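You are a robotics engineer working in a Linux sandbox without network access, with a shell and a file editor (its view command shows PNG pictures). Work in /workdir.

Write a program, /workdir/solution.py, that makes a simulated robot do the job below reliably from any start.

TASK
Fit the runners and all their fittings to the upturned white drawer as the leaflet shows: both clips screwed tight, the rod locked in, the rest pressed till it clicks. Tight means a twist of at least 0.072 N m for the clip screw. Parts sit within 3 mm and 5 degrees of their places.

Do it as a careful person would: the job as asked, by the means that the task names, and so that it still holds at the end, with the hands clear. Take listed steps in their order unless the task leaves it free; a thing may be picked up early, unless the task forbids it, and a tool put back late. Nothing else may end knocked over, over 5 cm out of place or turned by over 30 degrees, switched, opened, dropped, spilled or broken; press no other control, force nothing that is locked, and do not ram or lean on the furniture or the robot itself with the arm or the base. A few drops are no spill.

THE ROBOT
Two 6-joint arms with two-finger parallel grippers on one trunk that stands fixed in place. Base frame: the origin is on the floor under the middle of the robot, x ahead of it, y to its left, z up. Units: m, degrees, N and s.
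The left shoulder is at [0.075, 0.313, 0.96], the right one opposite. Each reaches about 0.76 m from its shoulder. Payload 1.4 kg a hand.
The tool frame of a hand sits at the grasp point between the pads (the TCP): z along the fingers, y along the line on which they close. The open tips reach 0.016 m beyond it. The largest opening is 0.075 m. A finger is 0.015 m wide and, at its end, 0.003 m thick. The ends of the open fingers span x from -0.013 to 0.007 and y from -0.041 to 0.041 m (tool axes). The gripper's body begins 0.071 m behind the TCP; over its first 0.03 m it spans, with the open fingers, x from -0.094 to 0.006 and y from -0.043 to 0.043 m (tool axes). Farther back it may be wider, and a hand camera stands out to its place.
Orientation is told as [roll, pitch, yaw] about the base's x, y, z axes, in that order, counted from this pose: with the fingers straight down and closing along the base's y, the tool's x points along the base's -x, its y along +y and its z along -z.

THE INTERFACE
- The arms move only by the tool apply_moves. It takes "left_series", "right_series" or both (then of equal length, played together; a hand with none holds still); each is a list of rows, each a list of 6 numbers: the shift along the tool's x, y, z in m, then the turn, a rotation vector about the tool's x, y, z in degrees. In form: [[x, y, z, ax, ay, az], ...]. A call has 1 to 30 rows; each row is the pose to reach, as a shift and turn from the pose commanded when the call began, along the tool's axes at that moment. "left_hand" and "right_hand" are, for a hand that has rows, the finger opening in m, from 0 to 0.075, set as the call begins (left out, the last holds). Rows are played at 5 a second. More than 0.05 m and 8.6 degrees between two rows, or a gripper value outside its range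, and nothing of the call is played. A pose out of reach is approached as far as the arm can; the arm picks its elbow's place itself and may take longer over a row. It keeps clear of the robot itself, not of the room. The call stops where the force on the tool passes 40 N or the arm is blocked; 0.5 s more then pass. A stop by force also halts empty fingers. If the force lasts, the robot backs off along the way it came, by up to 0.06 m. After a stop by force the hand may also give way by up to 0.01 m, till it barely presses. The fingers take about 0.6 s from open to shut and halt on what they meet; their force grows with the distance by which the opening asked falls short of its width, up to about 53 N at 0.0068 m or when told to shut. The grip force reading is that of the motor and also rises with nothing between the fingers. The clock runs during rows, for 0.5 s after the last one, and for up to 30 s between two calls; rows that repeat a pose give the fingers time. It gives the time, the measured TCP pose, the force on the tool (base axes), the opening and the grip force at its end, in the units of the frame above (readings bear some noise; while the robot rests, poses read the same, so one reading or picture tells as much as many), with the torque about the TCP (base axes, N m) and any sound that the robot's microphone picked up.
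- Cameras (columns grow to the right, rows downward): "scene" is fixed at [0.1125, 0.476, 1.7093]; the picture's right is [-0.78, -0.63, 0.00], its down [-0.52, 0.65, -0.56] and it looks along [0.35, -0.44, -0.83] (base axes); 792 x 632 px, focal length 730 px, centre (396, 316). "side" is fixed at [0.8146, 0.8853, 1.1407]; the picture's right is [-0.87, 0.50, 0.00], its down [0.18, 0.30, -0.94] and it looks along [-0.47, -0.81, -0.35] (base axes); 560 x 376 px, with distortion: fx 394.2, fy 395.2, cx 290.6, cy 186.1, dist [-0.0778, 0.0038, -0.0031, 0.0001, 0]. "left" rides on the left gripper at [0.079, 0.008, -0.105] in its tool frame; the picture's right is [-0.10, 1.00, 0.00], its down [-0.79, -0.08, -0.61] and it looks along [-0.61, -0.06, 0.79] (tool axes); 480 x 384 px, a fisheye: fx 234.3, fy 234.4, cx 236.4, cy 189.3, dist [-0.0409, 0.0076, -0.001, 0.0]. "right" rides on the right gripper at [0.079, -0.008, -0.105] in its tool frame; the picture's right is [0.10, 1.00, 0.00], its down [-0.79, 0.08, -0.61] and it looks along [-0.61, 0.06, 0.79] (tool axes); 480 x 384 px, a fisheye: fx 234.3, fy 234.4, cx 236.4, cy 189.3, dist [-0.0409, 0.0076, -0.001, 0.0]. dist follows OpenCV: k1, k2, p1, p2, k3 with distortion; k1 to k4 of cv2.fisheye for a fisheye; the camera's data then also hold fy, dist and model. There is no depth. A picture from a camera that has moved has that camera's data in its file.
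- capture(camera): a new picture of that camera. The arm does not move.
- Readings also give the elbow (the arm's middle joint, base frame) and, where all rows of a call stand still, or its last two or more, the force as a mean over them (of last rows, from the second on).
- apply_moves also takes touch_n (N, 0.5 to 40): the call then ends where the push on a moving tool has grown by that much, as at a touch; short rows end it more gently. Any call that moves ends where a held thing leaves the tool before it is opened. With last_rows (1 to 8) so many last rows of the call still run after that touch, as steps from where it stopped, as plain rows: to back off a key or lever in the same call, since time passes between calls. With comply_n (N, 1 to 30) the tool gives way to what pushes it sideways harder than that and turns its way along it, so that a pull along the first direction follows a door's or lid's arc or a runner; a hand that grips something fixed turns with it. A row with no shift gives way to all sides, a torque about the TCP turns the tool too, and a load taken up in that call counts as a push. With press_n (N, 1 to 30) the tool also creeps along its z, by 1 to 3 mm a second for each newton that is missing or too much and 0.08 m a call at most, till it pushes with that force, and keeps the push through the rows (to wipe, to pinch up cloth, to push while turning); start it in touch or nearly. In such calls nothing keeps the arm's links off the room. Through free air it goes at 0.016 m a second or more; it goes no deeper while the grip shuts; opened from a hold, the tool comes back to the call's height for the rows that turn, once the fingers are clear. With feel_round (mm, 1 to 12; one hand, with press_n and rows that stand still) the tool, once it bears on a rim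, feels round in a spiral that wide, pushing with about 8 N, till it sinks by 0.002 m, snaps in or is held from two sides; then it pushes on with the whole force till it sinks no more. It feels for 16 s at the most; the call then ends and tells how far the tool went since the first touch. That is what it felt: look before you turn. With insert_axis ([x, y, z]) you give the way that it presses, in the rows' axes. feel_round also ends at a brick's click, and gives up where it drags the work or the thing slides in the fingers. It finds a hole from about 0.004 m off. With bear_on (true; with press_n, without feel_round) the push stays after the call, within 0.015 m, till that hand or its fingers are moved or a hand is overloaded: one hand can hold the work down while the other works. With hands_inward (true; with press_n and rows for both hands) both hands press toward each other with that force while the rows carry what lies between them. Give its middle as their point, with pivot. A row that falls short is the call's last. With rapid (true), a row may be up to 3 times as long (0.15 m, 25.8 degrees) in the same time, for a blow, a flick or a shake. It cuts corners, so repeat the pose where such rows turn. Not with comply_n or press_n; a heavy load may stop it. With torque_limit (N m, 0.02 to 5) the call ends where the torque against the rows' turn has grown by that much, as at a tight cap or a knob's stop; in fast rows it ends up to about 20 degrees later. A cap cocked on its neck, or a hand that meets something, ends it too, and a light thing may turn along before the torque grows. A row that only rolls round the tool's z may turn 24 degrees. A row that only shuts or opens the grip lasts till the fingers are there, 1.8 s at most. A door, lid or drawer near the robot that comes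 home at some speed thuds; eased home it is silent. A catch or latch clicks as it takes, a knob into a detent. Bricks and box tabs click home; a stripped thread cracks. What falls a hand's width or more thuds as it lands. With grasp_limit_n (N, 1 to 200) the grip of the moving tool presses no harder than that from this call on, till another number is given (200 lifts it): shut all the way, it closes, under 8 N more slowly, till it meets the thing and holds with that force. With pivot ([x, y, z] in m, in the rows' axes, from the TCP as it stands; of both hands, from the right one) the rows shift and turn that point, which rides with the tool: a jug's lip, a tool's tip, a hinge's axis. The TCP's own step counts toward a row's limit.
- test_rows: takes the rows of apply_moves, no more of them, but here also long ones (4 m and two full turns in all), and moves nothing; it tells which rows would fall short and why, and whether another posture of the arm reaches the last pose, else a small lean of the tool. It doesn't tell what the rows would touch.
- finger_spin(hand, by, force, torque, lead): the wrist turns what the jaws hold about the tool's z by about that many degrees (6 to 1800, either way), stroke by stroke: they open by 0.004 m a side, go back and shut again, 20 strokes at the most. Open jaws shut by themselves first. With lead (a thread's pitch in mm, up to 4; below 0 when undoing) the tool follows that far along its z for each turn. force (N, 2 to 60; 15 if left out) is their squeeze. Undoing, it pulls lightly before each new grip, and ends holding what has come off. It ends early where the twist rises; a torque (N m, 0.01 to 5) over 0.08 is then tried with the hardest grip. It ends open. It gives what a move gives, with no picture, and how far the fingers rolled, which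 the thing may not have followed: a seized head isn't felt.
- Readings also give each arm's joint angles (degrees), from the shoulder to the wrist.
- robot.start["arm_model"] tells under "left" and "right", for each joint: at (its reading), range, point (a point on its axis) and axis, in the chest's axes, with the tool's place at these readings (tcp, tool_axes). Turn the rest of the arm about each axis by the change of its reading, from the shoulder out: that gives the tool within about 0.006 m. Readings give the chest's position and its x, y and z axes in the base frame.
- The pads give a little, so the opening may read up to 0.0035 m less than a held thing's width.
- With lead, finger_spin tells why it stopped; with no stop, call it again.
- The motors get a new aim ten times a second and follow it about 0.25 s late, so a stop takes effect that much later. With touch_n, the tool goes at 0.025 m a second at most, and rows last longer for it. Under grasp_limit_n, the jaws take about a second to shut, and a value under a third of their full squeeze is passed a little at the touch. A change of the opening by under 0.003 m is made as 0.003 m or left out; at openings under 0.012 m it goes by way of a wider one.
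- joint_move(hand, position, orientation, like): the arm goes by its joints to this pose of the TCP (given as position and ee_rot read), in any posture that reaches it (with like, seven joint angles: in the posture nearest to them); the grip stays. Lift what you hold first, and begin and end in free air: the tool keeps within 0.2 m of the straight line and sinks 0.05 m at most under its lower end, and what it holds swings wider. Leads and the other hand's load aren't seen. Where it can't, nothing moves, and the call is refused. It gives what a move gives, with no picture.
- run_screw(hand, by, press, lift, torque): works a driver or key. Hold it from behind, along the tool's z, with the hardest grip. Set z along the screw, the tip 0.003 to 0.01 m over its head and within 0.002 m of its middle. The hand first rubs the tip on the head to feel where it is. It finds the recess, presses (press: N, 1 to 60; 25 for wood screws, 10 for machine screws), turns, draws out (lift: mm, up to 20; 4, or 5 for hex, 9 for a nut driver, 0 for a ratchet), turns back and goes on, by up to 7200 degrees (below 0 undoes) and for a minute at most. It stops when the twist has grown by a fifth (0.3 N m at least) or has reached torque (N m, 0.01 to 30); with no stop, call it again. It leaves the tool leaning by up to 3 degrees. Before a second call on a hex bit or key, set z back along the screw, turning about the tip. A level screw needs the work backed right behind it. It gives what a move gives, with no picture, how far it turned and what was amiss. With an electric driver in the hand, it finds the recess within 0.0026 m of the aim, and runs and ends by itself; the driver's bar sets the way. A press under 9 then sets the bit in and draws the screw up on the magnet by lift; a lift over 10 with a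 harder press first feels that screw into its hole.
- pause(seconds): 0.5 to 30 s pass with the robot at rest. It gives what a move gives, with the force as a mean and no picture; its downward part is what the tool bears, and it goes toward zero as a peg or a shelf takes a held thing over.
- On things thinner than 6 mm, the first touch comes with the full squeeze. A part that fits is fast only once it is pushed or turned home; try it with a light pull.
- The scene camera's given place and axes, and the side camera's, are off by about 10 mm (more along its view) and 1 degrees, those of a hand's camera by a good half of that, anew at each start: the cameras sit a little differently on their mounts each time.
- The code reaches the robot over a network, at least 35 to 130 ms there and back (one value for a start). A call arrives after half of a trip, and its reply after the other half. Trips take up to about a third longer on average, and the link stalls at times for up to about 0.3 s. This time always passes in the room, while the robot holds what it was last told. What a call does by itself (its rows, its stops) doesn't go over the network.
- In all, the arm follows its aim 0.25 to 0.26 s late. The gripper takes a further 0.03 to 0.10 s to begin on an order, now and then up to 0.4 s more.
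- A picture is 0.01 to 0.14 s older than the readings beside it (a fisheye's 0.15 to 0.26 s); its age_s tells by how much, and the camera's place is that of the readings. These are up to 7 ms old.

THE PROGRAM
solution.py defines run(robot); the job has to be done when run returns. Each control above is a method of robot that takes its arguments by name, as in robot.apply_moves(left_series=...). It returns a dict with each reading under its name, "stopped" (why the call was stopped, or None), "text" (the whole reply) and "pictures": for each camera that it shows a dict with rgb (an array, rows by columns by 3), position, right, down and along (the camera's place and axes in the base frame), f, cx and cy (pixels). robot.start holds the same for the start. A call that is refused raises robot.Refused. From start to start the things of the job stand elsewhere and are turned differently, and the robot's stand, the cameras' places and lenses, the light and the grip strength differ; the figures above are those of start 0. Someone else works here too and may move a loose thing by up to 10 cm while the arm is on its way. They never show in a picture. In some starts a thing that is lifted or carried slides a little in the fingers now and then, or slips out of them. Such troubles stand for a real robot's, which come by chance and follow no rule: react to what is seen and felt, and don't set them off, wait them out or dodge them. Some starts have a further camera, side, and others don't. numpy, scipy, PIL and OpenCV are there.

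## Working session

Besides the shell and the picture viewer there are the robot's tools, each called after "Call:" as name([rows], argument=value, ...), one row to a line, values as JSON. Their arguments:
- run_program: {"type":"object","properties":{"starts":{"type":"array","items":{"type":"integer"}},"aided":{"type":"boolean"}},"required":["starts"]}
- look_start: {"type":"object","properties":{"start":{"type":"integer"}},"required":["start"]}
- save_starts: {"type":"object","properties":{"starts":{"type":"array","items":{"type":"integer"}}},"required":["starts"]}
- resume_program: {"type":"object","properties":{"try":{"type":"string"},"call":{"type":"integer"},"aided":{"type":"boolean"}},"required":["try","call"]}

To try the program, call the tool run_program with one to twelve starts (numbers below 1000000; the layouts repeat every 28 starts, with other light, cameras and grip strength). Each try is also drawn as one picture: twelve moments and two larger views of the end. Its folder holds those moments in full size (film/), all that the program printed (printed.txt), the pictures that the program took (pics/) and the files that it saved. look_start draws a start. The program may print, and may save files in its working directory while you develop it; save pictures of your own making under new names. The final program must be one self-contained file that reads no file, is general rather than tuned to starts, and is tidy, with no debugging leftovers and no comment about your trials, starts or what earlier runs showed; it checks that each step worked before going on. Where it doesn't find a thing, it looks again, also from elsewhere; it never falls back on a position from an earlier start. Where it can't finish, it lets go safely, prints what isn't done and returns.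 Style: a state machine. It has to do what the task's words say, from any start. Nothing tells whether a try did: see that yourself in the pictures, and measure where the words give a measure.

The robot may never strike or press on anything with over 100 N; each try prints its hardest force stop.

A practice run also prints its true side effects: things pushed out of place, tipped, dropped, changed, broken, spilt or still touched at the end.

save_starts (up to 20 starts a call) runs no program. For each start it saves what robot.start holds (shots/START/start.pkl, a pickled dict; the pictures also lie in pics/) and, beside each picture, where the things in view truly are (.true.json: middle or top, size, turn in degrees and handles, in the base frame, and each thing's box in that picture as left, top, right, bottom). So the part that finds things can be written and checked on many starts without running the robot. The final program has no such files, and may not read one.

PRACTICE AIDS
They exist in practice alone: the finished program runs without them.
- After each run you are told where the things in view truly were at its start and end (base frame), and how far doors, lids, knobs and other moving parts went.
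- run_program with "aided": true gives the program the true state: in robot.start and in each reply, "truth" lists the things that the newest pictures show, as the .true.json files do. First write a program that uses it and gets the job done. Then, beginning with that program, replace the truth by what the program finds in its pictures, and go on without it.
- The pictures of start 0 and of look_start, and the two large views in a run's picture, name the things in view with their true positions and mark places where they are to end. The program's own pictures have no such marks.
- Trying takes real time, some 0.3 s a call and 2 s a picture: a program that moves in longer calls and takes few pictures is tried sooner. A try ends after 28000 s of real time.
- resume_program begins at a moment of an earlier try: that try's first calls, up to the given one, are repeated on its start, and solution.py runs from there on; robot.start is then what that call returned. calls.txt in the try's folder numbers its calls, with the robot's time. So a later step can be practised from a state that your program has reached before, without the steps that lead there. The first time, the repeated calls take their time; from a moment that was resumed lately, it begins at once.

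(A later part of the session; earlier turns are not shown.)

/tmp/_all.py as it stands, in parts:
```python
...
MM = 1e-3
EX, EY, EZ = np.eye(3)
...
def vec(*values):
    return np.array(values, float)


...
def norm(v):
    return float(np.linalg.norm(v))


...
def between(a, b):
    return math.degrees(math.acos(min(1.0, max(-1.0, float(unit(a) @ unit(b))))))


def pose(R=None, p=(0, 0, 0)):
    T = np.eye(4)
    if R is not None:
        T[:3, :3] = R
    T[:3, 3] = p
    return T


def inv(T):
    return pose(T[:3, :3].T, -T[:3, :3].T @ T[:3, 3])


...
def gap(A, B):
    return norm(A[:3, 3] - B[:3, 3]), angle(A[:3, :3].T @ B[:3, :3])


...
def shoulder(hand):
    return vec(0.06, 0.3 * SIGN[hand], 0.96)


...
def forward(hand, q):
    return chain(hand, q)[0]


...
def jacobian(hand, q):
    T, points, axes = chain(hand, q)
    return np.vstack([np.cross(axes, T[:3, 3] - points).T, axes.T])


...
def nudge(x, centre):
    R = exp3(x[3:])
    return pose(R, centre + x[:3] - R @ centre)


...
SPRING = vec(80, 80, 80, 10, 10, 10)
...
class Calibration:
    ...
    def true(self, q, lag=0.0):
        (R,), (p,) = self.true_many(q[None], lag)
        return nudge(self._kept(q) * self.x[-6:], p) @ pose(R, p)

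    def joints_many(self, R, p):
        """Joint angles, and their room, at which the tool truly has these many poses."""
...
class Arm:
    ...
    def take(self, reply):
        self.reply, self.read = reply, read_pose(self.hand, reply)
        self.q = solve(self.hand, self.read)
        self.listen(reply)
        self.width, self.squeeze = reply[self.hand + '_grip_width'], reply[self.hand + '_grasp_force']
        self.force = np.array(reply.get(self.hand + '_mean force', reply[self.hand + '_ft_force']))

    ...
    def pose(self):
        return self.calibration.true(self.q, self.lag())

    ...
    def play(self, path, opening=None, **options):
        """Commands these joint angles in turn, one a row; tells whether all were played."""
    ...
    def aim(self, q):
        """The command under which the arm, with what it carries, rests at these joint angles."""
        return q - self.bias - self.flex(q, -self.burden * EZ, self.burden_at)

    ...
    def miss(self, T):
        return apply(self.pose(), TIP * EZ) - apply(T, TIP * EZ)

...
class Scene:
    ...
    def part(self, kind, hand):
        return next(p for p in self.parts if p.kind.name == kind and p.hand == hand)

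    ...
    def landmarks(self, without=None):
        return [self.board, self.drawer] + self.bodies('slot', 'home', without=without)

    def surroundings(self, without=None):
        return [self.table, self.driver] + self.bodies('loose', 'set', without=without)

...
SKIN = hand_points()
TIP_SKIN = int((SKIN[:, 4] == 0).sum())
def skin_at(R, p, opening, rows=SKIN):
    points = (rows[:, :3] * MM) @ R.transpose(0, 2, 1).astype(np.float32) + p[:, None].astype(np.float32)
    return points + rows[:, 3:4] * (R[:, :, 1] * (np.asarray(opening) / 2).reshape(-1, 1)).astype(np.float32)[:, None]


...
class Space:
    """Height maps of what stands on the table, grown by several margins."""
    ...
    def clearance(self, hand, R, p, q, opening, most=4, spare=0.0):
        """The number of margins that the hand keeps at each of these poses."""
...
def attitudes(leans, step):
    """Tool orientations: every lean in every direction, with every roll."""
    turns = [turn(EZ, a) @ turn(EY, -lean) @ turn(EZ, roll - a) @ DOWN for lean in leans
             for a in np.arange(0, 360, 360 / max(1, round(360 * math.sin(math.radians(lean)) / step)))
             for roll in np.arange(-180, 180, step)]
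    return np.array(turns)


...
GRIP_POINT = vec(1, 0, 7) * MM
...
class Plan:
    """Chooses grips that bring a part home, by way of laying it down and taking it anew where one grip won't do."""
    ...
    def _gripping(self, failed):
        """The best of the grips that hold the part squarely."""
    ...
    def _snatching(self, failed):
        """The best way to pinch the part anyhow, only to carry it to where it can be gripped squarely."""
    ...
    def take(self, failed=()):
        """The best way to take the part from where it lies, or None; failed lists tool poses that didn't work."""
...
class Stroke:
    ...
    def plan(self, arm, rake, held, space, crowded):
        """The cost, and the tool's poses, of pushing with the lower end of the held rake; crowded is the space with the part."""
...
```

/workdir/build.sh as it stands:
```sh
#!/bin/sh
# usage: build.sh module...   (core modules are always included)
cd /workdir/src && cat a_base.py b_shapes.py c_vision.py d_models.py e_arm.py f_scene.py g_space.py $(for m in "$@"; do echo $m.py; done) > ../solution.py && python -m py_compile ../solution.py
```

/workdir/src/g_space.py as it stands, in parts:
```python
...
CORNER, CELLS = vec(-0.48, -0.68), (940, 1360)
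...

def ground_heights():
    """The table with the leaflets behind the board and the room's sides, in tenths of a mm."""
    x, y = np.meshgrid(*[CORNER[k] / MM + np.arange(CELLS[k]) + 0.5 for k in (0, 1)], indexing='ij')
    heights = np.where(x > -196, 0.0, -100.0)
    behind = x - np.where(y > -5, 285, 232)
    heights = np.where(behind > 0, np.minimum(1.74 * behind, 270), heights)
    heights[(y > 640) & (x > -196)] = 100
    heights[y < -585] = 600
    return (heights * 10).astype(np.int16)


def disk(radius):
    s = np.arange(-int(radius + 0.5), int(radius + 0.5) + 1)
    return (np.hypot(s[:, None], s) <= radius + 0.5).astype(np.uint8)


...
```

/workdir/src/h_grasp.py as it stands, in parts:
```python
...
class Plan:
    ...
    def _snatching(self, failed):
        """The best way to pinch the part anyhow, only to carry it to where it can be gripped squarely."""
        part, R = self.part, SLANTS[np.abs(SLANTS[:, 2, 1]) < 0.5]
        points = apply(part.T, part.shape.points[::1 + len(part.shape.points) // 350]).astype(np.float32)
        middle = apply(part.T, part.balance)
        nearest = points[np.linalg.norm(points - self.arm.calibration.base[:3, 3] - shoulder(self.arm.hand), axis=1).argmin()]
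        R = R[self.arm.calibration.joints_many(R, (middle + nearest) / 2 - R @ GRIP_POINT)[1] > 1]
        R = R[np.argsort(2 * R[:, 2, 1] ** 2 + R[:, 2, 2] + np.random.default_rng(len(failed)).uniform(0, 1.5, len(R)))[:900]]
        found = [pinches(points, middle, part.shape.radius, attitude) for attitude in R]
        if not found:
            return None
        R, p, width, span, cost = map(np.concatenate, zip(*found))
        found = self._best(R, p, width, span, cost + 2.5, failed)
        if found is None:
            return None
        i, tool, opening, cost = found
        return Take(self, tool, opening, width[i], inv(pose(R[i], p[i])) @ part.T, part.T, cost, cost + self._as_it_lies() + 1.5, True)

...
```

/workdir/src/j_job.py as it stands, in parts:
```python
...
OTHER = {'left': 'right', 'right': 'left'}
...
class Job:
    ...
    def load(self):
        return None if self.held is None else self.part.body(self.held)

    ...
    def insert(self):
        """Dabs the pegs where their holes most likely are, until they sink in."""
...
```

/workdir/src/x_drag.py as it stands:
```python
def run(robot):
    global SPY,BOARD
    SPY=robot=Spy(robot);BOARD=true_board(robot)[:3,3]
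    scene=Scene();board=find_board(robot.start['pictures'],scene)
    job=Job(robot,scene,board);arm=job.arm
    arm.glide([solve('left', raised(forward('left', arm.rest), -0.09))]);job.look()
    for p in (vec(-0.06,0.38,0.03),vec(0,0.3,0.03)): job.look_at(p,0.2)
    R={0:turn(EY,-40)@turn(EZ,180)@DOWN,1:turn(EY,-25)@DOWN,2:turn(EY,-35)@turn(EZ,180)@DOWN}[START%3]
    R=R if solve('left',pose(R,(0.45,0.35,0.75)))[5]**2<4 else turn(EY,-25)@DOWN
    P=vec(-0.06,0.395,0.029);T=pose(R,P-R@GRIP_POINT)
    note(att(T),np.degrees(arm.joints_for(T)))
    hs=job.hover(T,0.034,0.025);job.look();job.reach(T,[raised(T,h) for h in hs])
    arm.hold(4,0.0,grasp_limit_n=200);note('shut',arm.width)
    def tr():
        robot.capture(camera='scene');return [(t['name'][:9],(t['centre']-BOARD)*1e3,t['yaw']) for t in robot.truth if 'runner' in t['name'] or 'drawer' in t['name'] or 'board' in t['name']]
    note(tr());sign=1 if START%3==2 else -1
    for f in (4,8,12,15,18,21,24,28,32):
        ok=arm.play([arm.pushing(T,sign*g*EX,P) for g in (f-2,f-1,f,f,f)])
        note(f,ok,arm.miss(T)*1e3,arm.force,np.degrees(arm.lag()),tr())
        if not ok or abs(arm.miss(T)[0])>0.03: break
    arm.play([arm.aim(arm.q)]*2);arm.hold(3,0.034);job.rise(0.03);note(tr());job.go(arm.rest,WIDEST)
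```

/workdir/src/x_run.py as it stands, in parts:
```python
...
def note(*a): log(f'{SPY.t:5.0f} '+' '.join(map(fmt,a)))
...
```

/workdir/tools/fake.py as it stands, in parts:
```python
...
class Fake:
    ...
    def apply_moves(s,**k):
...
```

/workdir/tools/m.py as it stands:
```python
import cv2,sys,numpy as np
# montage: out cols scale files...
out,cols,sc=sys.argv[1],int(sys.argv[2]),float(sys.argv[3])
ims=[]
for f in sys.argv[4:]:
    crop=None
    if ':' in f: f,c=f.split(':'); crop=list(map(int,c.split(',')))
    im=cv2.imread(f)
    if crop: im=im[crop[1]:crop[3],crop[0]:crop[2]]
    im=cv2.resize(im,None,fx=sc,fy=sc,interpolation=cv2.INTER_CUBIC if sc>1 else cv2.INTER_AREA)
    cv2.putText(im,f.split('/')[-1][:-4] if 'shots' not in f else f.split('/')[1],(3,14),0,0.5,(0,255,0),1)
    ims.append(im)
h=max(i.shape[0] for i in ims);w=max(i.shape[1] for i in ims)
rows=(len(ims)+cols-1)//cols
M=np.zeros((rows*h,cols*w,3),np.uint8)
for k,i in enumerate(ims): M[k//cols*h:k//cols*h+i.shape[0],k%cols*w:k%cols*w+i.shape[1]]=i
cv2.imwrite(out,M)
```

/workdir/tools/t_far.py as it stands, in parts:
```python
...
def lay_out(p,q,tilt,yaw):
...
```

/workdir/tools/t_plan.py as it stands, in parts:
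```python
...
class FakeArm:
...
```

Call:
run_program(starts=[0,1,26], aided=true)

```text
start 0: the program ran to its end; ended at 49 s after 29 calls; force stops 0; side effects: none; picture: runs/028_start0/film.png
truly, at the start (base frame, m): left locking clip middle [0.388, 0.34, 0.741], turned -90.0 degrees; right locking clip middle [0.388, -0.23, 0.741], turned -90.0 degrees; pinion rod middle [0.503, 0.451, 0.756], turned 0.0 degrees; clip screw middle [0.368, 0.4, 0.739], turned -90.0 degrees; release lever middle [0.7, 0.24, 0.727], turned -86.0 degrees; height wheel middle [0.423, 0.4, 0.739], turned -90.0 degrees; left runner middle [0.503, 0.267, 0.754], turned -90.0 degrees; end buffer middle [0.691, 0.403, 0.728], turned 44.0 degrees; soft close damper middle [0.568, 0.33, 0.743], turned -90.0 degrees; white rod bearing middle [0.701, 0.15, 0.731], turned -22.0 degrees; rod lock middle [0.608, 0.385, 0.74], turned -90.0 degrees; clip screw middle [0.368, -0.29, 0.739], turned -90.0 degrees; release lever middle [0.472, -0.23, 0.743], turned -90.0 degrees; height wheel middle [0.423, -0.29, 0.739], turned -90.0 degrees; right runner middle [0.503, -0.157, 0.754], turned -90.0 degrees; end buffer middle [0.696, -0.283, 0.728], turned -33.0 degrees
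truly, at the end (base frame, m): left locking clip middle [0.388, 0.34, 0.741], turned -90.0 degrees; right locking clip middle [0.388, -0.23, 0.741], turned -90.0 degrees; pinion rod middle [0.503, 0.451, 0.756], turned 0.0 degrees; clip screw middle [0.368, 0.4, 0.739], turned -90.0 degrees; release lever middle [0.7, 0.24, 0.727], turned -86.0 degrees; height wheel middle [0.423, 0.4, 0.739], turned -90.0 degrees; left runner middle [0.503, 0.267, 0.754], turned -90.0 degrees; end buffer middle [0.691, 0.403, 0.728], turned 44.0 degrees; soft close damper middle [0.568, 0.33, 0.743], turned -90.0 degrees; white rod bearing middle [0.701, 0.15, 0.731], turned -22.0 degrees; rod lock middle [0.608, 0.385, 0.74], turned -90.0 degrees; clip screw middle [0.368, -0.29, 0.739], turned -90.0 degrees; release lever middle [0.472, -0.23, 0.743], turned -90.0 degrees; height wheel middle [0.423, -0.29, 0.739], turned -90.0 degrees; right runner middle [0.503, -0.157, 0.754], turned -90.0 degrees; end buffer middle [0.696, -0.283, 0.728], turned -33.0 degrees

start 1: the program ran to its end; ended at 46 s after 26 calls; force stops 0; side effects: none; picture: runs/028_start1/film.png
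truly, at the start (base frame, m): left locking clip middle [0.388, 0.22, 0.741], turned -90.0 degrees; right locking clip middle [0.388, -0.35, 0.741], turned -90.0 degrees; pinion rod middle [0.503, 0.33, 0.756], turned 0.0 degrees; clip screw middle [0.368, 0.28, 0.739], turned -90.0 degrees; release lever middle [0.692, 0.131, 0.727], turned -10.0 degrees; height wheel middle [0.553, 0.381, 0.731], turned 175.0 degrees; left runner middle [0.503, 0.147, 0.754], turned -90.0 degrees; end buffer middle [0.316, 0.209, 0.728], turned -178.0 degrees; soft close damper middle [0.569, 0.21, 0.743], turned -90.0 degrees; white rod bearing middle [0.543, 0.265, 0.746], turned -90.0 degrees; rod lock middle [0.608, 0.265, 0.74], turned -90.0 degrees; release lever middle [0.687, -0.373, 0.727], turned -20.0 degrees; height wheel middle [0.423, -0.41, 0.739], turned -90.0 degrees; right runner middle [0.503, -0.277, 0.754], turned -90.0 degrees; end buffer middle [0.69, -0.217, 0.728], turned -108.0 degrees; soft close damper middle [0.568, -0.34, 0.743], turned -90.0 degrees
truly, at the end (base frame, m): left locking clip middle [0.388, 0.22, 0.741], turned -90.0 degrees; right locking clip middle [0.388, -0.35, 0.741], turned -90.0 degrees; pinion rod middle [0.503, 0.33, 0.756], turned 0.0 degrees; clip screw middle [0.368, 0.28, 0.739], turned -90.0 degrees; release lever middle [0.692, 0.131, 0.727], turned -10.0 degrees; height wheel middle [0.553, 0.381, 0.731], turned 175.0 degrees; left runner middle [0.503, 0.147, 0.754], turned -90.0 degrees; end buffer middle [0.316, 0.209, 0.728], turned -178.0 degrees; soft close damper middle [0.569, 0.21, 0.743], turned -90.0 degrees; white rod bearing middle [0.543, 0.265, 0.746], turned -90.0 degrees; rod lock middle [0.608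, 0.265, 0.74], turned -90.0 degrees; release lever middle [0.687, -0.373, 0.727], turned -20.0 degrees; height wheel middle [0.423, -0.41, 0.739], turned -90.0 degrees; right runner middle [0.503, -0.277, 0.754], turned -90.0 degrees; end buffer middle [0.69, -0.217, 0.728], turned -108.0 degrees; soft close damper middle [0.568, -0.34, 0.743], turned -90.0 degrees

start 26: the program ran to its end; ended at 44 s after 26 calls; force stops 0; side effects: none; picture: runs/028_start26/film.png
truly, at the start (base frame, m): left locking clip middle [0.388, 0.32, 0.741], turned -90.0 degrees; right locking clip middle [0.388, -0.25, 0.741], turned -90.0 degrees; pinion rod middle [0.503, 0.43, 0.756], turned 0.0 degrees; clip screw middle [0.368, 0.38, 0.739], turned -90.0 degrees; release lever middle [0.472, 0.32, 0.743], turned -90.0 degrees; height wheel middle [0.414, 0.473, 0.729], turned -46.0 degrees; left runner middle [0.503, 0.247, 0.754], turned -90.0 degrees; end buffer middle [0.696, 0.347, 0.728], turned 55.0 degrees; soft close damper middle [0.569, 0.31, 0.743], turned -90.0 degrees; white rod bearing middle [0.548, 0.484, 0.731], turned 174.0 degrees; rod lock middle [0.608, 0.365, 0.74], turned -90.0 degrees; release lever middle [0.472, -0.25, 0.743], turned -90.0 degrees; height wheel middle [0.32, -0.336, 0.729], turned 98.0 degrees; right runner middle [0.503, -0.177, 0.754], turned -90.0 degrees; end buffer middle [0.709, -0.244, 0.728], turned 69.0 degrees; soft close damper middle [0.568, -0.24, 0.743], turned -90.0 degrees
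truly, at the end (base frame, m): left locking clip middle [0.388, 0.32, 0.741], turned -90.0 degrees; right locking clip middle [0.388, -0.25, 0.741], turned -90.0 degrees; pinion rod middle [0.503, 0.43, 0.756], turned 0.0 degrees; clip screw middle [0.368, 0.38, 0.739], turned -90.0 degrees; release lever middle [0.472, 0.32, 0.743], turned -90.0 degrees; height wheel middle [0.414, 0.473, 0.729], turned -46.0 degrees; left runner middle [0.503, 0.247, 0.754], turned -90.0 degrees; end buffer middle [0.696, 0.347, 0.728], turned 55.0 degrees; soft close damper middle [0.569, 0.31, 0.743], turned -90.0 degrees; white rod bearing middle [0.548, 0.484, 0.731], turned 174.0 degrees; rod lock middle [0.608, 0.365, 0.74], turned -90.0 degrees; release lever middle [0.472, -0.25, 0.743], turned -90.0 degrees; height wheel middle [0.319, -0.336, 0.729], turned 98.0 degrees; right runner middle [0.503, -0.177, 0.754], turned -90.0 degrees; end buffer middle [0.709, -0.244, 0.728], turned 69.0 degrees; soft close damper middle [0.568, -0.24, 0.743], turned -90.0 degrees
```

```bash
cd /workdir; for s in 0 1 26; do grep -v "view\| go " runs/028_start$s/log.txt | sed "s/(right run[^)]*)//; s/'stopped in row.*//" | cut -c1-200; done; python -c "
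import json;d=json.load(open('shots/0/pics/000_scene.true.json'));print([t['name'] for t in (d if isinstance(d,list) else d['things'])])" 2>&1 | cut -c1-400
```

```text
   11 lean25c cz0.0 [21.7 37.8 109.8 12.9 8.7 24.5]
   27 reach 3 [-1.1 -0.2 0.6] [0.1 1.0 3.4 -1.0 -0.4 0.2]
   28 shut 0.02
   28 ((left runn [0.0 212.0 34.0] -90) )
   30 4 True [-2.1 -1.2 0.8] [0.1 -1.0 -0.2] [-0.3 -0.6 -0.9 -1.4 1.1 -0.2] ((left runn [0.0 212.0 34.0] -90) )
   32 8 True [-4.0 -2.9 0.5] [6.3 -0.1 0.3] [-0.7 -1.2 -1.8 -1.4 1.1 -0.1] ((left runn [0.0 212.0 34.0] -90) )
   34 12 True [-5.3 -4.4 0.4] [9.6 -0.8 1.1] [-0.7 -1.9 -1.8 -1.4 1.1 -0.0] ((left runn [0.0 212.0 34.0] -90) )
   #21 t=36 apply_moves {'stopped': 
   36 15 False [-2.3 -0.5 0.4] [11.5 -0.7 0.7] [0.0 0.0 0.0 0.0 0.0 0.0] ((left runn [0.0 212.0 34.0] -90) )
   43 ((left runn [0.0 212.0 34.0] -90) )
   12 lean25c cz0.0 [5.2 27.8 126.7 -3.2 2.6 5.7]
   25 reach 2 [0.0 -0.5 0.3] [0.6 1.1 2.7 0.1 -0.1 1.1]
   27 shut 0.0198
   27 ((left runn [0.0 212.0 34.0] -90) )
   29 4 True [-1.3 1.5 -0.6] [1.3 -0.1 0.1] [0.1 -0.4 -0.7 -1.4 0.2 0.2] ((left runn [0.0 212.0 34.0] -90) )
   30 8 True [-2.9 1.7 -1.1] [6.9 0.8 0.0] [0.1 -1.0 -1.8 -1.4 0.4 0.2] ((left runn [0.0 212.0 34.0] -90) )
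   #18 t=33 apply_moves {'stopped': 
   33 12 False [-0.8 1.7 -0.4] [9.4 0.6 0.1] [0.0 0.0 0.0 0.0 0.0 0.0] ((left runn [0.0 212.0 34.0] -90) )
   39 ((left runn [0.0 212.0 34.0] -90) )
   11 lean25c cz0.0 [20.6 32.1 118.3 3.6 7.3 19.1]
   25 reach 2 [0.0 -0.3 -1.2] [0.3 2.8 2.3 -0.6 0.0 0.1]
   26 shut 0.0199
   26 ((left runn [0.0 212.0 34.0] -90) )
   28 4 True [0.2 -1.6 -1.2] [-3.1 -0.6 -0.3] [0.2 0.9 1.5 1.4 -1.0 -0.2] ((left runn [0.0 212.0 34.0] -90) )
   30 8 True [1.1 -1.3 -0.8] [-6.8 -0.7 -0.4] [0.5 1.4 1.8 1.4 -1.1 -0.3] ((left runn [0.0 212.0 34.0] -90) )
   #18 t=32 apply_moves {'stopped': 
   32 12 False [0.3 -1.9 -1.2] [-11.4 -1.3 -0.6] [0.0 0.0 0.0 0.0 0.0 0.0] ((left runn [0.0 212.0 34.0] -90) )
   38 ((left runn [0.0 212.0 34.0] -90) )
['left locking clip', 'right locking clip', 'pinion rod', 'clip screw', 'release lever', 'height wheel', 'left runner', 'end buffer', 'soft close damper', 'white rod bearing', 'rod lock', 'clip screw', 'release lever', 'height wheel', 'right runner', 'end buffer']
```

```bash
cd /workdir; python - <<'EOF'
s=open('src/x_drag.py').read()
i=s.index("    for f in (4,8");j=s.index("    arm.play([arm.aim(arm.q)]*2)")
s=s[:i]+"""    for f in (10,15,20,25,30,30):
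        r=robot.apply_moves(left_series=[[0]*6]*20,press_n=f,insert_axis=[float(v) for v in sign*arm.read[0,:3]],bear_on=True);arm.take(r)
        note(f,arm.miss(T)*1e3,arm.force,tr())
        if r['stopped'] or abs(arm.miss(T)[0])>0.03: break
    robot.apply_moves(left_series=[[0]*6]*10,press_n=1,insert_axis=[float(v) for v in sign*arm.read[0,:3]]);return
"""+s[j:]
open('src/x_drag.py','w').write(s)
EOF
sh build.sh i_find h_grasp j_job x_dev x_run x_drag
```

```text
(no output)
```

Call:
run_program(starts=[0,26], aided=true)

```text
start 0: the program ran to its end; ended at 37 s after 17 calls; force stops 0; side effects: dr board is still touched; picture: runs/029_start0/film.png
truly, at the start (base frame, m): left locking clip middle [0.388, 0.34, 0.741], turned -90.0 degrees; right locking clip middle [0.388, -0.23, 0.741], turned -90.0 degrees; pinion rod middle [0.503, 0.451, 0.756], turned 0.0 degrees; clip screw middle [0.368, 0.4, 0.739], turned -90.0 degrees; release lever middle [0.7, 0.24, 0.727], turned -86.0 degrees; height wheel middle [0.423, 0.4, 0.739], turned -90.0 degrees; left runner middle [0.503, 0.267, 0.754], turned -90.0 degrees; end buffer middle [0.691, 0.403, 0.728], turned 44.0 degrees; soft close damper middle [0.568, 0.33, 0.743], turned -90.0 degrees; white rod bearing middle [0.701, 0.15, 0.731], turned -22.0 degrees; rod lock middle [0.608, 0.385, 0.74], turned -90.0 degrees; clip screw middle [0.368, -0.29, 0.739], turned -90.0 degrees; release lever middle [0.472, -0.23, 0.743], turned -90.0 degrees; height wheel middle [0.423, -0.29, 0.739], turned -90.0 degrees; right runner middle [0.503, -0.157, 0.754], turned -90.0 degrees; end buffer middle [0.696, -0.283, 0.728], turned -33.0 degrees
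truly, at the end (base frame, m): left locking clip middle [0.343, 0.331, 0.741], turned -86.0 degrees; right locking clip middle [0.378, -0.238, 0.741], turned -86.0 degrees; pinion rod middle [0.451, 0.448, 0.756], turned 3.0 degrees; clip screw middle [0.319, 0.389, 0.739], turned -86.0 degrees; release lever middle [0.7, 0.24, 0.727], turned -86.0 degrees; height wheel middle [0.374, 0.393, 0.739], turned -86.0 degrees; left runner middle [0.462, 0.265, 0.754], turned -86.0 degrees; end buffer middle [0.691, 0.403, 0.728], turned 44.0 degrees; soft close damper middle [0.523, 0.332, 0.743], turned -86.0 degrees; white rod bearing middle [0.701, 0.15, 0.731], turned -22.0 degrees; rod lock middle [0.56, 0.389, 0.74], turned -86.0 degrees; clip screw middle [0.362, -0.3, 0.739], turned -86.0 degrees; release lever middle [0.462, -0.233, 0.743], turned -86.0 degrees; height wheel middle [0.417, -0.296, 0.739], turned -86.0 degrees; right runner middle [0.488, -0.159, 0.754], turned -86.0 degrees; end buffer middle [0.696, -0.283, 0.728], turned -33.0 degrees

start 26: the program ran to its end; ended at 43 s after 20 calls; force stops 0; side effects: dr board is still touched; picture: runs/029_start26/film.png
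truly, at the start (base frame, m): left locking clip middle [0.388, 0.32, 0.741], turned -90.0 degrees; right locking clip middle [0.388, -0.25, 0.741], turned -90.0 degrees; pinion rod middle [0.503, 0.43, 0.756], turned 0.0 degrees; clip screw middle [0.368, 0.38, 0.739], turned -90.0 degrees; release lever middle [0.472, 0.32, 0.743], turned -90.0 degrees; height wheel middle [0.414, 0.473, 0.729], turned -46.0 degrees; left runner middle [0.503, 0.247, 0.754], turned -90.0 degrees; end buffer middle [0.696, 0.347, 0.728], turned 55.0 degrees; soft close damper middle [0.569, 0.31, 0.743], turned -90.0 degrees; white rod bearing middle [0.548, 0.484, 0.731], turned 174.0 degrees; rod lock middle [0.608, 0.365, 0.74], turned -90.0 degrees; release lever middle [0.472, -0.25, 0.743], turned -90.0 degrees; height wheel middle [0.32, -0.336, 0.729], turned 98.0 degrees; right runner middle [0.503, -0.177, 0.754], turned -90.0 degrees; end buffer middle [0.709, -0.244, 0.728], turned 69.0 degrees; soft close damper middle [0.568, -0.24, 0.743], turned -90.0 degrees
truly, at the end (base frame, m): left locking clip middle [0.454, 0.33, 0.741], turned -95.0 degrees; right locking clip middle [0.405, -0.238, 0.741], turned -95.0 degrees; pinion rod middle [0.577, 0.431, 0.756], turned -5.0 degrees; clip screw middle [0.44, 0.391, 0.739], turned -95.0 degrees; release lever middle [0.537, 0.323, 0.743], turned -95.0 degrees; height wheel middle [0.43, 0.487, 0.728], turned -3.0 degrees; left runner middle [0.562, 0.248, 0.754], turned -95.0 degrees; end buffer middle [0.756, 0.343, 0.728], turned 86.0 degrees; soft close damper middle [0.632, 0.305, 0.743], turned -95.0 degrees; white rod bearing middle [0.548, 0.484, 0.731], turned 174.0 degrees; rod lock middle [0.676,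 0.356, 0.74], turned -95.0 degrees; release lever middle [0.489, -0.245, 0.743], turned -95.0 degrees; height wheel middle [0.321, -0.336, 0.728], turned 99.0 degrees; right runner middle [0.526, -0.175, 0.754], turned -95.0 degrees; end buffer middle [0.709, -0.244, 0.728], turned 69.0 degrees; soft close damper middle [0.586, -0.243, 0.743], turned -95.0 degrees
```

```bash
cd /workdir; for s in 0 26; do grep -v "view\| go " runs/029_start$s/log.txt | sed "s/'stopped in row.*//" | cut -c1-250; done
```

```text
   12 lean25c cz0.0 [21.7 37.9 109.6 13.1 8.7 24.5]
   23 reach 1 [-0.1 -0.3 -0.8] [0.1 1.0 2.2 0.1 -0.2 0.6]
   24 shut 0.02
   24 ((left runn [0.0 212.0 34.0] -90) (right run [0.0 -212.0 34.0] -90))
   29 10 [-2.6 1.5 0.0] [11.2 2.2 -2.0] ((left runn [0.0 212.0 34.0] -90) (right run [0.0 -212.0 34.0] -90))
   34 15 [-51.2 -4.4 0.7] [14.1 -0.7 -6.7] ((left runn [-38.0 210.0 34.0] -87) (right run [-13.0 -214.0 34.0] -87))
   11 lean25c cz0.0 [20.6 32.1 118.3 3.6 7.3 19.2]
   24 reach 2 [1.0 0.2 -0.7] [0.2 2.9 1.4 -0.6 -0.5 0.3]
   26 shut 0.0199
   26 ((left runn [0.0 212.0 34.0] -90) (right run [0.0 -212.0 34.0] -90))
   31 10 [1.2 -4.4 -2.7] [-11.1 -2.4 4.3] ((left runn [0.0 212.0 34.0] -90) (right run [0.0 -212.0 34.0] -90))
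   35 15 [2.7 -4.8 -3.1] [-18.3 -2.6 8.6] ((left runn [0.0 212.0 34.0] -90) (right run [0.0 -212.0 34.0] -90))
   40 20 [77.4 -0.4 -2.1] [-23.1 -2.8 4.2] ((left runn [59.0 213.0 34.0] -95) (right run [23.0 -210.0 34.0] -95))
   #20 t=43 apply_moves {'stopped': 
```

```bash
cd /workdir; export OMP_NUM_THREADS=1; grep -h "stopped" runs/029_start26/log.txt runs/028_start*/log.txt | cut -c1-130; grep -h -B3 "was blocked" runs/027*/log.txt | cut -c1-120 | grep -v "^--" | head -12; cat > /tmp/t.py <<'EOF'
import sys;sys.path.insert(0,'/workdir/tools');from t_plan import *
def g(q,F):
    q=np.radians(q);d=jacobian('left',q).T@np.r_[F,0,0,0]/SPRING;s,a=gap(forward('left',q),forward('left',q+d));return round(s*1e3),round(a,1),np.degrees(d).round(1)
for q,fs in (([21.7,37.8,109.8,12.9,8.7,24.5],(-12,-13,-15)),([5.2,27.8,126.7,-3.2,2.6,5.7],(-8,-10,-12)),([20.6,32.1,118.3,3.6,7.3,19.1],(8,10,12))):
    for f in fs: print(f,g(q,vec(f,0,0)))
q=[5.2,27.8,126.7,-3.2,2.6,5.7]
for F in ((0,0,-28),(-8,0,14),(8,0,14),(-12,0,10),(12,0,10)): print(F,g(q,vec(*F)))
EOF
python /tmp/t.py
```

```text
   #20 t=43 apply_moves {'stopped': 'stopped in row 10 (left hand): the arm was blocked; the commanded pose is now the measured on
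   #21 t=36 apply_moves {'stopped': 'stopped in row 5 (left hand): the arm was blocked; the commanded pose is now the measured one
   #18 t=33 apply_moves {'stopped': 'stopped in row 5 (left hand): the arm was blocked; the commanded pose is now the measured one
   #18 t=32 apply_moves {'stopped': 'stopped in row 5 (left hand): the arm was blocked; the commanded pose is now the measured one
 2539   view 259 #1045 0.6 [-0.7 1.0 0.1 0.0 -0.0 -0.1]
 2539 held 0.5 0.5 70 [-0.3 0.0 -0.2 -0.2 0.1 -0.3] tilt 2
 2547 dab [0.0 0.0 0.0] [0.2 0.2 1.7 0.8 0.3 -0.3] 
   #1049 t=2551 apply_moves {'stopped': 'stopped in row 13 (right hand): the arm was blocked; the commanded pose is now 
 2193 dab [0.9 -0.7 0.0] [-1.2 0.2 6.0 -0.2 0.4 0.3] 
 2201 dab [1.5 -0.8 0.0] [-0.6 1.3 1.6 -0.0 -0.3 -0.0] 
 2204 push 17 [-2.8 -1.4 -2.3 -0.3 -0.0 -0.0] [-4.8 -1.4 14.8] () 
   #1000 t=2207 apply_moves {'stopped': 'stopped in row 12 (right hand): the arm was blocked; the commanded pose is now 
 1635 push 17 [-1.3 -1.4 -0.3 -0.3 0.3 0.1] [-4.6 3.8 14.7] () TRUE([3.0 111.0 118.0] -90 2)
 1638 push 22 [-1.8 -1.3 -1.8 -0.0 0.8 -0.0] [-3.9 2.9 19.8] () TRUE([3.0 111.0 118.0] -90 1)
 1641 push 27 [-3.3 -0.1 -4.6 0.0 1.1 0.0] [-0.6 0.2 24.1] () TRUE([3.0 111.0 118.0] -90 1)
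   #701 t=1642 apply_moves {'stopped': 'stopped in row 6 (left hand): the arm was blocked; the commanded pose is now the
-12 (100, 20.9, array([ 1.2,  1.7,  3.3, 15.4, -4.1, -0.2]))
-13 (108, 22.6, array([ 1.3,  1.8,  3.6, 16.7, -4.4, -0.2]))
-15 (124, 26.1, array([ 1.5,  2.1,  4.1, 19.2, -5.1, -0.3]))
-8 (71, 14.1, array([ 0.2,  1.1,  2.4, 10.6, -0.6, -0. ]))
-10 (88, 17.7, array([ 0.2,  1.4,  3. , 13.2, -0.8, -0. ]))
-12 (105, 21.2, array([ 0.3,  1.7,  3.7, 15.9, -0.9, -0.1]))
8 (69, 13.7, array([ -0.8,  -1. ,  -2.2, -10.1,   2.6,  -0. ]))
10 (87, 17.1, array([ -1. ,  -1.3,  -2.8, -12.6,   3.2,  -0. ]))
12 (104, 20.5, array([ -1.2,  -1.6,  -3.4, -15.1,   3.8,  -0. ]))
(0, 0, -28) (131, 24.3, array([ 0. ,  7.2,  4.7, 12.4, -0.4, -0.1]))
(-8, 0, 14) (14, 2.0, array([ 0.2, -2.5,  0.1,  4.4, -0.4, -0. ]))
(8, 0, 14) (143, 26.3, array([ -0.2,  -4.7,  -4.8, -16.8,   0.8,   0.1]))
(-12, 0, 10) (61, 12.5, array([ 0.3, -0.9,  2. , 11.5, -0.8, -0. ]))
(12, 0, 10) (159, 29.9, array([ -0.3,  -4.2,  -5.4, -20.3,   1.1,   0.1]))
```

```bash
cd /workdir; export OMP_NUM_THREADS=1
cat > tools/t_far2.py <<'EOF'
"""strain of the best take for edge parts after a drag.  usage: t_far2.py half far|near"""
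import sys;sys.path.insert(0,'/workdir/tools');from t_far import *
far=sys.argv[2]=='far';OTHER={'left':'right','right':'left'}
for s in range(int(sys.argv[1]),28,2):
    c,L=LL[s];board=pose(None,c)
    for k,q,t in L:
        h='left' if q[1]>0 else 'right';arm=FakeArm(h,board)
        D=norm((arm.calibration.base[:3,3]+shoulder(h)-q*MM)[:2])
        if not (D>0.64 or D>0.605 and abs(q[1])<160 if far else D<0.235 and abs(q[1])<430): continue
        for p in scene.parts: p.state,p.T='slot',p.slot
        p=scene.part(k,h);out=[]
        for d in ((-30,-55,-80,-110) if far else (0,25,45)):
          o=[]
          for yaw in (0,50,90,140):
            lay_out(p,q,t['tilt'],yaw);M=nudge(np.r_[0,0,0,0,0,-d/825*p.side],vec(0,-0.43*p.side,0));p.T=inv(M)@p.T
            sp=Space(ground,scene.landmarks(p)+scene.surroundings(p)[1:]);ks=[]
            for hh in [h]+[OTHER[h]]*(abs(q[1])<160):
                pl=Plan(FakeArm(hh,board@M),p,sp);pl.onward=np.zeros(len(pl.grips));pl.stages,pl.values=[],[]
                ks+=[pl._gripping([]),pl._snatching([])]
            k2=min(filter(None,ks),key=lambda k:k.strain,default=None)
            o.append('-' if k2 is None else f"{'S'*k2.rough}{'o'*(k2.plan.arm.hand!=h)}{max(k2.strain,0):.0f}")
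          out.append(' '.join(o))
        print(s,k,q[:2].round().astype(int),f"t{t['tilt']} D{D*1e3:.0f}",' | '.join(out),flush=True)
EOF
for m in far near; do (python tools/t_far2.py 0 $m > /tmp/a0 &  python tools/t_far2.py 1 $m > /tmp/a1; wait); sort -n /tmp/a0 /tmp/a1; done
```

```text
Traceback (most recent call last):
  File "/workdir/tools/t_far2.py", line 17, in <module>
    for hh in [h]+[OTHER[h]]*(abs(q[1])<160):
                  ~~~~~~~~~~^^~~~~~~~~~~~~~~
TypeError: can't multiply sequence by non-int of type 'numpy.bool'
Traceback (most recent call last):
  File "/workdir/tools/t_far2.py", line 17, in <module>
    for hh in [h]+[OTHER[h]]*(abs(q[1])<160):
                  ~~~~~~~~~~^^~~~~~~~~~~~~~~
TypeError: can't multiply sequence by non-int of type 'numpy.bool'
Traceback (most recent call last):
  File "/workdir/tools/t_far2.py", line 17, in <module>
    for hh in [h]+[OTHER[h]]*(abs(q[1])<160):
                  ~~~~~~~~~~^^~~~~~~~~~~~~~~
TypeError: can't multiply sequence by non-int of type 'numpy.bool'
Traceback (most recent call last):
  File "/workdir/tools/t_far2.py", line 17, in <module>
    for hh in [h]+[OTHER[h]]*(abs(q[1])<160):
                  ~~~~~~~~~~^^~~~~~~~~~~~~~~
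TypeError: can't multiply sequence by non-int of type 'numpy.bool'
```

```bash
cd /workdir; export OMP_NUM_THREADS=1; sed -i 's/\*(abs(q\[1\])<160)/*int(abs(q[1])<160)/' tools/t_far2.py
for m in far near; do (python tools/t_far2.py 0 $m > /tmp/a0 &  python tools/t_far2.py 1 $m > /tmp/a1; wait); sort -n /tmp/a0 /tmp/a1; done
```

```text
0 bearing [198  95] t90 D658 S7 S11 S8 S11 | S4 S4 S4 S4 | S3 S3 S3 3 | S3 S4 S3 3
0 lever [197 185] t90 D643 S5 S4 S3 S3 | S4 S4 S3 2 | S4 S3 S3 2 | 1 S4 S3 2
1 buffer [ 187 -152] t91 D635 S5 S4 S4 S4 | S5 S5 S3 S4 | - - - - | - - - -
1 lever [189 196] t90 D654 - S5 S8 4 | S10 S5 S7 3 | S5 S4 S3 3 | S5 S5 S4 3
2 buffer [186 -95] t91 D609 S3 S3 2 S4 | S6 3 3 S4 | - - - - | - - - -
3 clip [181 160] t36 D674 - - 7 - | - - 5 - | - - 5 - | - - - -
3 damper [ 189 -389] t90 D664 - - S8 - | - - - - | - - - - | - - - -
6 buffer [ 207 -308] t91 D650 S8 S7 - S4 | - - - - | - - - - | - - - -
6 wheel [ 188 -174] t0 D641 1 S3 1 S3 | 1 S3 1 S3 | - - - - | - - - -
7 bearing [195 182] t90 D712 - - - - | - - - - | - - - - | - - - -
8 lock [192 259] t25 D687 - - - - | - - - - | - - - - | - - - -
12 lock [189 276] t43 D647 S3 S3 S3 S4 | S3 S3 S3 S3 | 2 S3 2 2 | 1 S4 1 S3
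13 damper [189  73] t90 D696 - - - - | - - - - | - - S6 - | - - S5 -
18 buffer [189 389] t91 D644 S3 S3 S3 S3 | S3 S3 S3 S3 | S3 S3 S3 S3 | - - - -
21 buffer [186 193] t91 D700 - - - - | - - - - | - - - - | - - - -
22 bearing [194  66] t90 D615 S3 S3 S3 S3 | S3 1 S3 1 | S3 0 S3 o0 | S3 0 S3 1
24 damper [ 193 -243] t90 D643 - - S5 - | - - S11 - | - - - - | - - - -
26 buffer [ 206 -279] t91 D651 S10 S10 S9 S7 | - - - - | - - - - | - - - -
5 wheel [-184 -367] t42 D211 2 S4 S5 S3 | 1 0 0 0 | 0 0 0 0
10 wheel [-188 -144] t90 D224 o9 So6 So8 5 | 1 2 0 1 | 0 1 0 1
11 buffer [-190  201] t91 D203 - 10 - S9 | 1 1 0 1 | 1 0 0 1
14 screw [-185  330] t82 D158 - - - - | S4 S7 S9 S6 | S3 S4 S4 S4
14 wheel [-183  383] t53 D201 4 4 3 2 | 1 1 1 1 | 1 1 1 1
16 buffer [-193 -359] t91 D230 3 S3 3 S3 | 0 0 0 1 | 0 0 0 0
22 buffer [-187  322] t91 D162 - - - - | 2 2 2 2 | 1 1 1 1
22 buffer [-187 -307] t91 D172 - - - - | 2 2 2 2 | 1 1 1 1
22 wheel [-185 -267] t38 D161 - S8 - 8 | 2 2 2 2 | 1 1 1 1
25 wheel [-184 -332] t44 D209 2 S4 S5 S3 | 0 0 0 1 | 0 0 0 0
27 buffer [-190 -257] t91 D172 - - - - | 3 2 2 3 | 2 1 1 1
```

```bash
cd /workdir; export OMP_NUM_THREADS=1; cp -r src /tmp/src_027; python - <<'EOF'
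s=open('src/g_space.py').read()
old=s[s.index('def ground_heights():'):s.index('def disk(')]
new='''def ground_heights(table):
    """The table at this pose, with the leaflets behind the board and the room's sides, in tenths of a mm."""
    u, v = np.meshgrid(*[CORNER[k] / MM + np.arange(CELLS[k], dtype=np.float32) + 0.5 for k in (0, 1)], indexing='ij')
    x, y = (a * u + b * v + c / MM for a, b, _, c in inv(table)[:2])
    heights = np.where(x > -196, 0.0, -100.0)
    behind = x - np.where(y > -5, 285, 232)
    heights = np.where(behind > 0, np.minimum(1.74 * behind, 270), heights)
    heights[(y > 640) & (x > -196)] = 100
    heights[y < -585] = 600
    return (heights * 10).astype(np.int16)


'''
open('src/g_space.py','w').write(s.replace(old,new))
for f in ('t_far','t_plan','t_all'):
    try: s=open(f'tools/{f}.py').read();open(f'tools/{f}.py','w').write(s.replace('ground_heights()','ground_heights(np.eye(4))'))
    except: pass
EOF
sed -i 's/sp=Space(ground,scene.landmarks(p)/sp=Space(ground_heights(inv(M)),scene.landmarks(p)/; s/{max(k2.strain,0):.0f}"/{max(k2.strain,0):.0f}{att(k2.tool)[6]}"/' tools/t_far2.py
for m in far; do (python tools/t_far2.py 0 $m > /tmp/a0 &  python tools/t_far2.py 1 $m > /tmp/a1; wait); sort -n /tmp/a0 /tmp/a1; done
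```

```text
0 bearing [198  95] t90 D658 S7c S11c S8c S11c | S4c S4c S4c S4c | S3c S3c S3c 3c | S3c S4c S3c 3c
0 lever [197 185] t90 D643 S5c S4c S3c S3c | S4c S4c S3c 2c | S4c S3c S3c 2c | 1c S3c S3c 2c
1 buffer [ 187 -152] t91 D635 S5c S4c S4c S4c | S4c S3c S3c S3c | S3c S3c S3c S3c | S3c S3c S3c S3c
1 lever [189 196] t90 D654 - S5c S8c 4c | S10c S5c S7c 3c | S5c S4c S3c 3c | S5c S4c S3c 2c
2 buffer [186 -95] t91 D609 S3c S3c 2f S4c | S3c 1c 2f S3c | S3c 1c 2f 3c | S3c 1c 2f 3c
3 clip [181 160] t36 D674 - - 7c - | - - 5c - | - - 5c - | - S7c S9c S6c
3 damper [ 189 -389] t90 D664 - - S8c - | - - S5c - | - - S5c - | - - S4c -
6 buffer [ 207 -308] t91 D650 1c S3c S3c S3c | 1c S4c S3c S3c | 1c 3c S3c S3c | 1c 3c 3c S3c
6 wheel [ 188 -174] t0 D641 1c S3c 1c S3c | 1c 1c 1c 1c | 1c 1c 1c 1c | 1c 1c 1c 1c
7 bearing [195 182] t90 D712 - - - - | - - - - | - - - - | - - - -
8 lock [192 259] t25 D687 - - - - | - - - - | - - - - | - - - -
12 lock [189 276] t43 D647 S3c S3c S3c S4c | S3c S3c S3c S3c | 2c S3c 2c 2c | 1c 1c 1c 1c
13 damper [189  73] t90 D696 - - - - | - - - - | - - S6c - | - - S5c -
18 buffer [189 389] t91 D644 S3c S3c S3c S3c | S3c S3c S3c S3c | S3c S3c S3c S3c | 1c S3c S3c S3c
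21 buffer [186 193] t91 D700 - - - - | - - - - | - - - - | - - - -
22 bearing [194  66] t90 D615 S3c S3c S3c S3c | S3c 1c S3c 1c | So3c 0c S3c o0c | S3c 0c S3c o0c
24 damper [ 193 -243] t90 D643 - - S3c S7c | - - S3c S10c | - - S3c S5c | - S11c 2c S12c
26 buffer [ 206 -279] t91 D651 S4c S4c S3c S3c | S4c S4c S4c S3c | 2c 3c 3c S3c | 2c 3c 3c S3c
```

```bash
cd /workdir; export OMP_NUM_THREADS=1; sed -i 's/SLANTS\[np.abs(SLANTS\[:, 2, 1\]) < 0.5\]/SLANTS[np.abs(SLANTS[:, 2, 1]) < 0.8]/' src/h_grasp.py
sed -i 's/if not (D>0.64 or D>0.605 and abs(q\[1\])<160 if far/if not (D>0.653 or k=="damper" and D>0.64 if far/; s/{att(k2.tool)\[6\]}"/{att(k2.tool)[4:].replace(" cz","")[:8]}"/; s/(-30,-55,-80,-110)/(-45,-75,-110)/' tools/t_far2.py
for m in far; do (python tools/t_far2.py 0 $m > /tmp/a0 &  python tools/t_far2.py 1 $m > /tmp/a1; wait); sort -n /tmp/a0 /tmp/a1; done
```

```text
0 bearing [198  95] t90 D658 S545c0.3 S545c0.2 S545c0.2 S445c0.2 | S345c0.1 S445c0.1 S345c0.1 340c0.0 | S345c0.1 S445c0.1 S345c0.1 340c0.0
1 lever [189 196] t90 D654 - S540c-0.1 S740c0.1 340c-0.0 | S740c-0.0 S440c-0.0 S340c-0.0 340c-0.0 | S550c-0.0 S440c-0.0 S340c-0.0 250c-0.0
3 clip [181 160] t36 D674 - - 544c-0.1 - | - - 544c-0.1 - | - S750c0.1 S950c0.1 S650c0.1
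3 damper [ 189 -389] t90 D664 - - S540c0.0 - | - - S540c0.0 - | - - S440c0.0 -
7 bearing [195 182] t90 D712 - - - - | - - - - | - - - -
8 lock [192 259] t25 D687 - - - - | - - - - | - - - -
13 damper [189  73] t90 D696 - - - - | - S1045f-0.7 S645c0.3 - | - S860c0.6 S545c0.3 -
21 buffer [186 193] t91 D700 - - - - | - - - - | - - - -
24 damper [ 193 -243] t90 D643 - - S340c-0.0 S745c0.4 | - - S340c-0.0 - | - S1145c-0.3 240c0.0 S1245c0.4
```

```bash
cd /workdir; export OMP_NUM_THREADS=1; cat > /tmp/t.py <<'EOF'
import sys;sys.path.insert(0,'/workdir/tools');from t_plan import *
scene=Scene();R=attitudes(range(20,76,5),6)
arm=FakeArm('left',pose(None,(0.47,0,.72)))
for gap_,w in ((0.06,0.0),(0.06,0.024),(0.1,0.024)):
  sp=Space(ground_heights(pose(None,(0.15,0,0))),scene.landmarks());res={}
  for D in np.arange(0.64,0.78,0.005):
    arm=FakeArm('left',pose(None,(0.06+D-0.175-gap_,0,.72)))
    P=vec(0.175+gap_,0.3,0.008);p=P-R@GRIP_POINT
    low=skin_at(R,p,np.full(len(R),w),SKIN[:TIP_SKIN])[...,2].min(1);p[:,2]+=0.0015-low
    q,room=arm.calibration.joints_many(R,p);at=np.flatnonzero(room>2)
    if not len(at): break
    at=at[sp.clearance('left',R[at],p[at],q[at],w)>1]
    for i in at: res[round(abs(R[i,2,1])*5)/5]=(round(D*1e3),round(between(R[i,:,2],-EZ)),round(np.degrees(q[i,5])),round(np.degrees(q[i,4])))
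  print(gap_,w,sorted(res.items()))
EOF
python /tmp/t.py
```

```text
0.06 0.0 [(0.0, (655, 40, 16, 6)), (0.2, (660, 40, 28, 6)), (0.4, (690, 50, 65, 26)), (0.6, (720, 55, 70, 19)), (0.8, (725, 50, 102, 11))]
0.06 0.024 [(0.0, (655, 40, 16, 6)), (0.2, (680, 45, 27, 6)), (0.4, (690, 50, 59, 26)), (0.6, (720, 55, 70, 19)), (0.8, (735, 55, 95, 11))]
0.1 0.024 [(0.0, (655, 40, 5, 7)), (0.2, (680, 45, 27, 6)), (0.4, (700, 50, 39, 5)), (0.6, (725, 60, 67, 27)), (0.8, (745, 65, 67, 4)), (1.0, (705, 70, 107, 56))]
```

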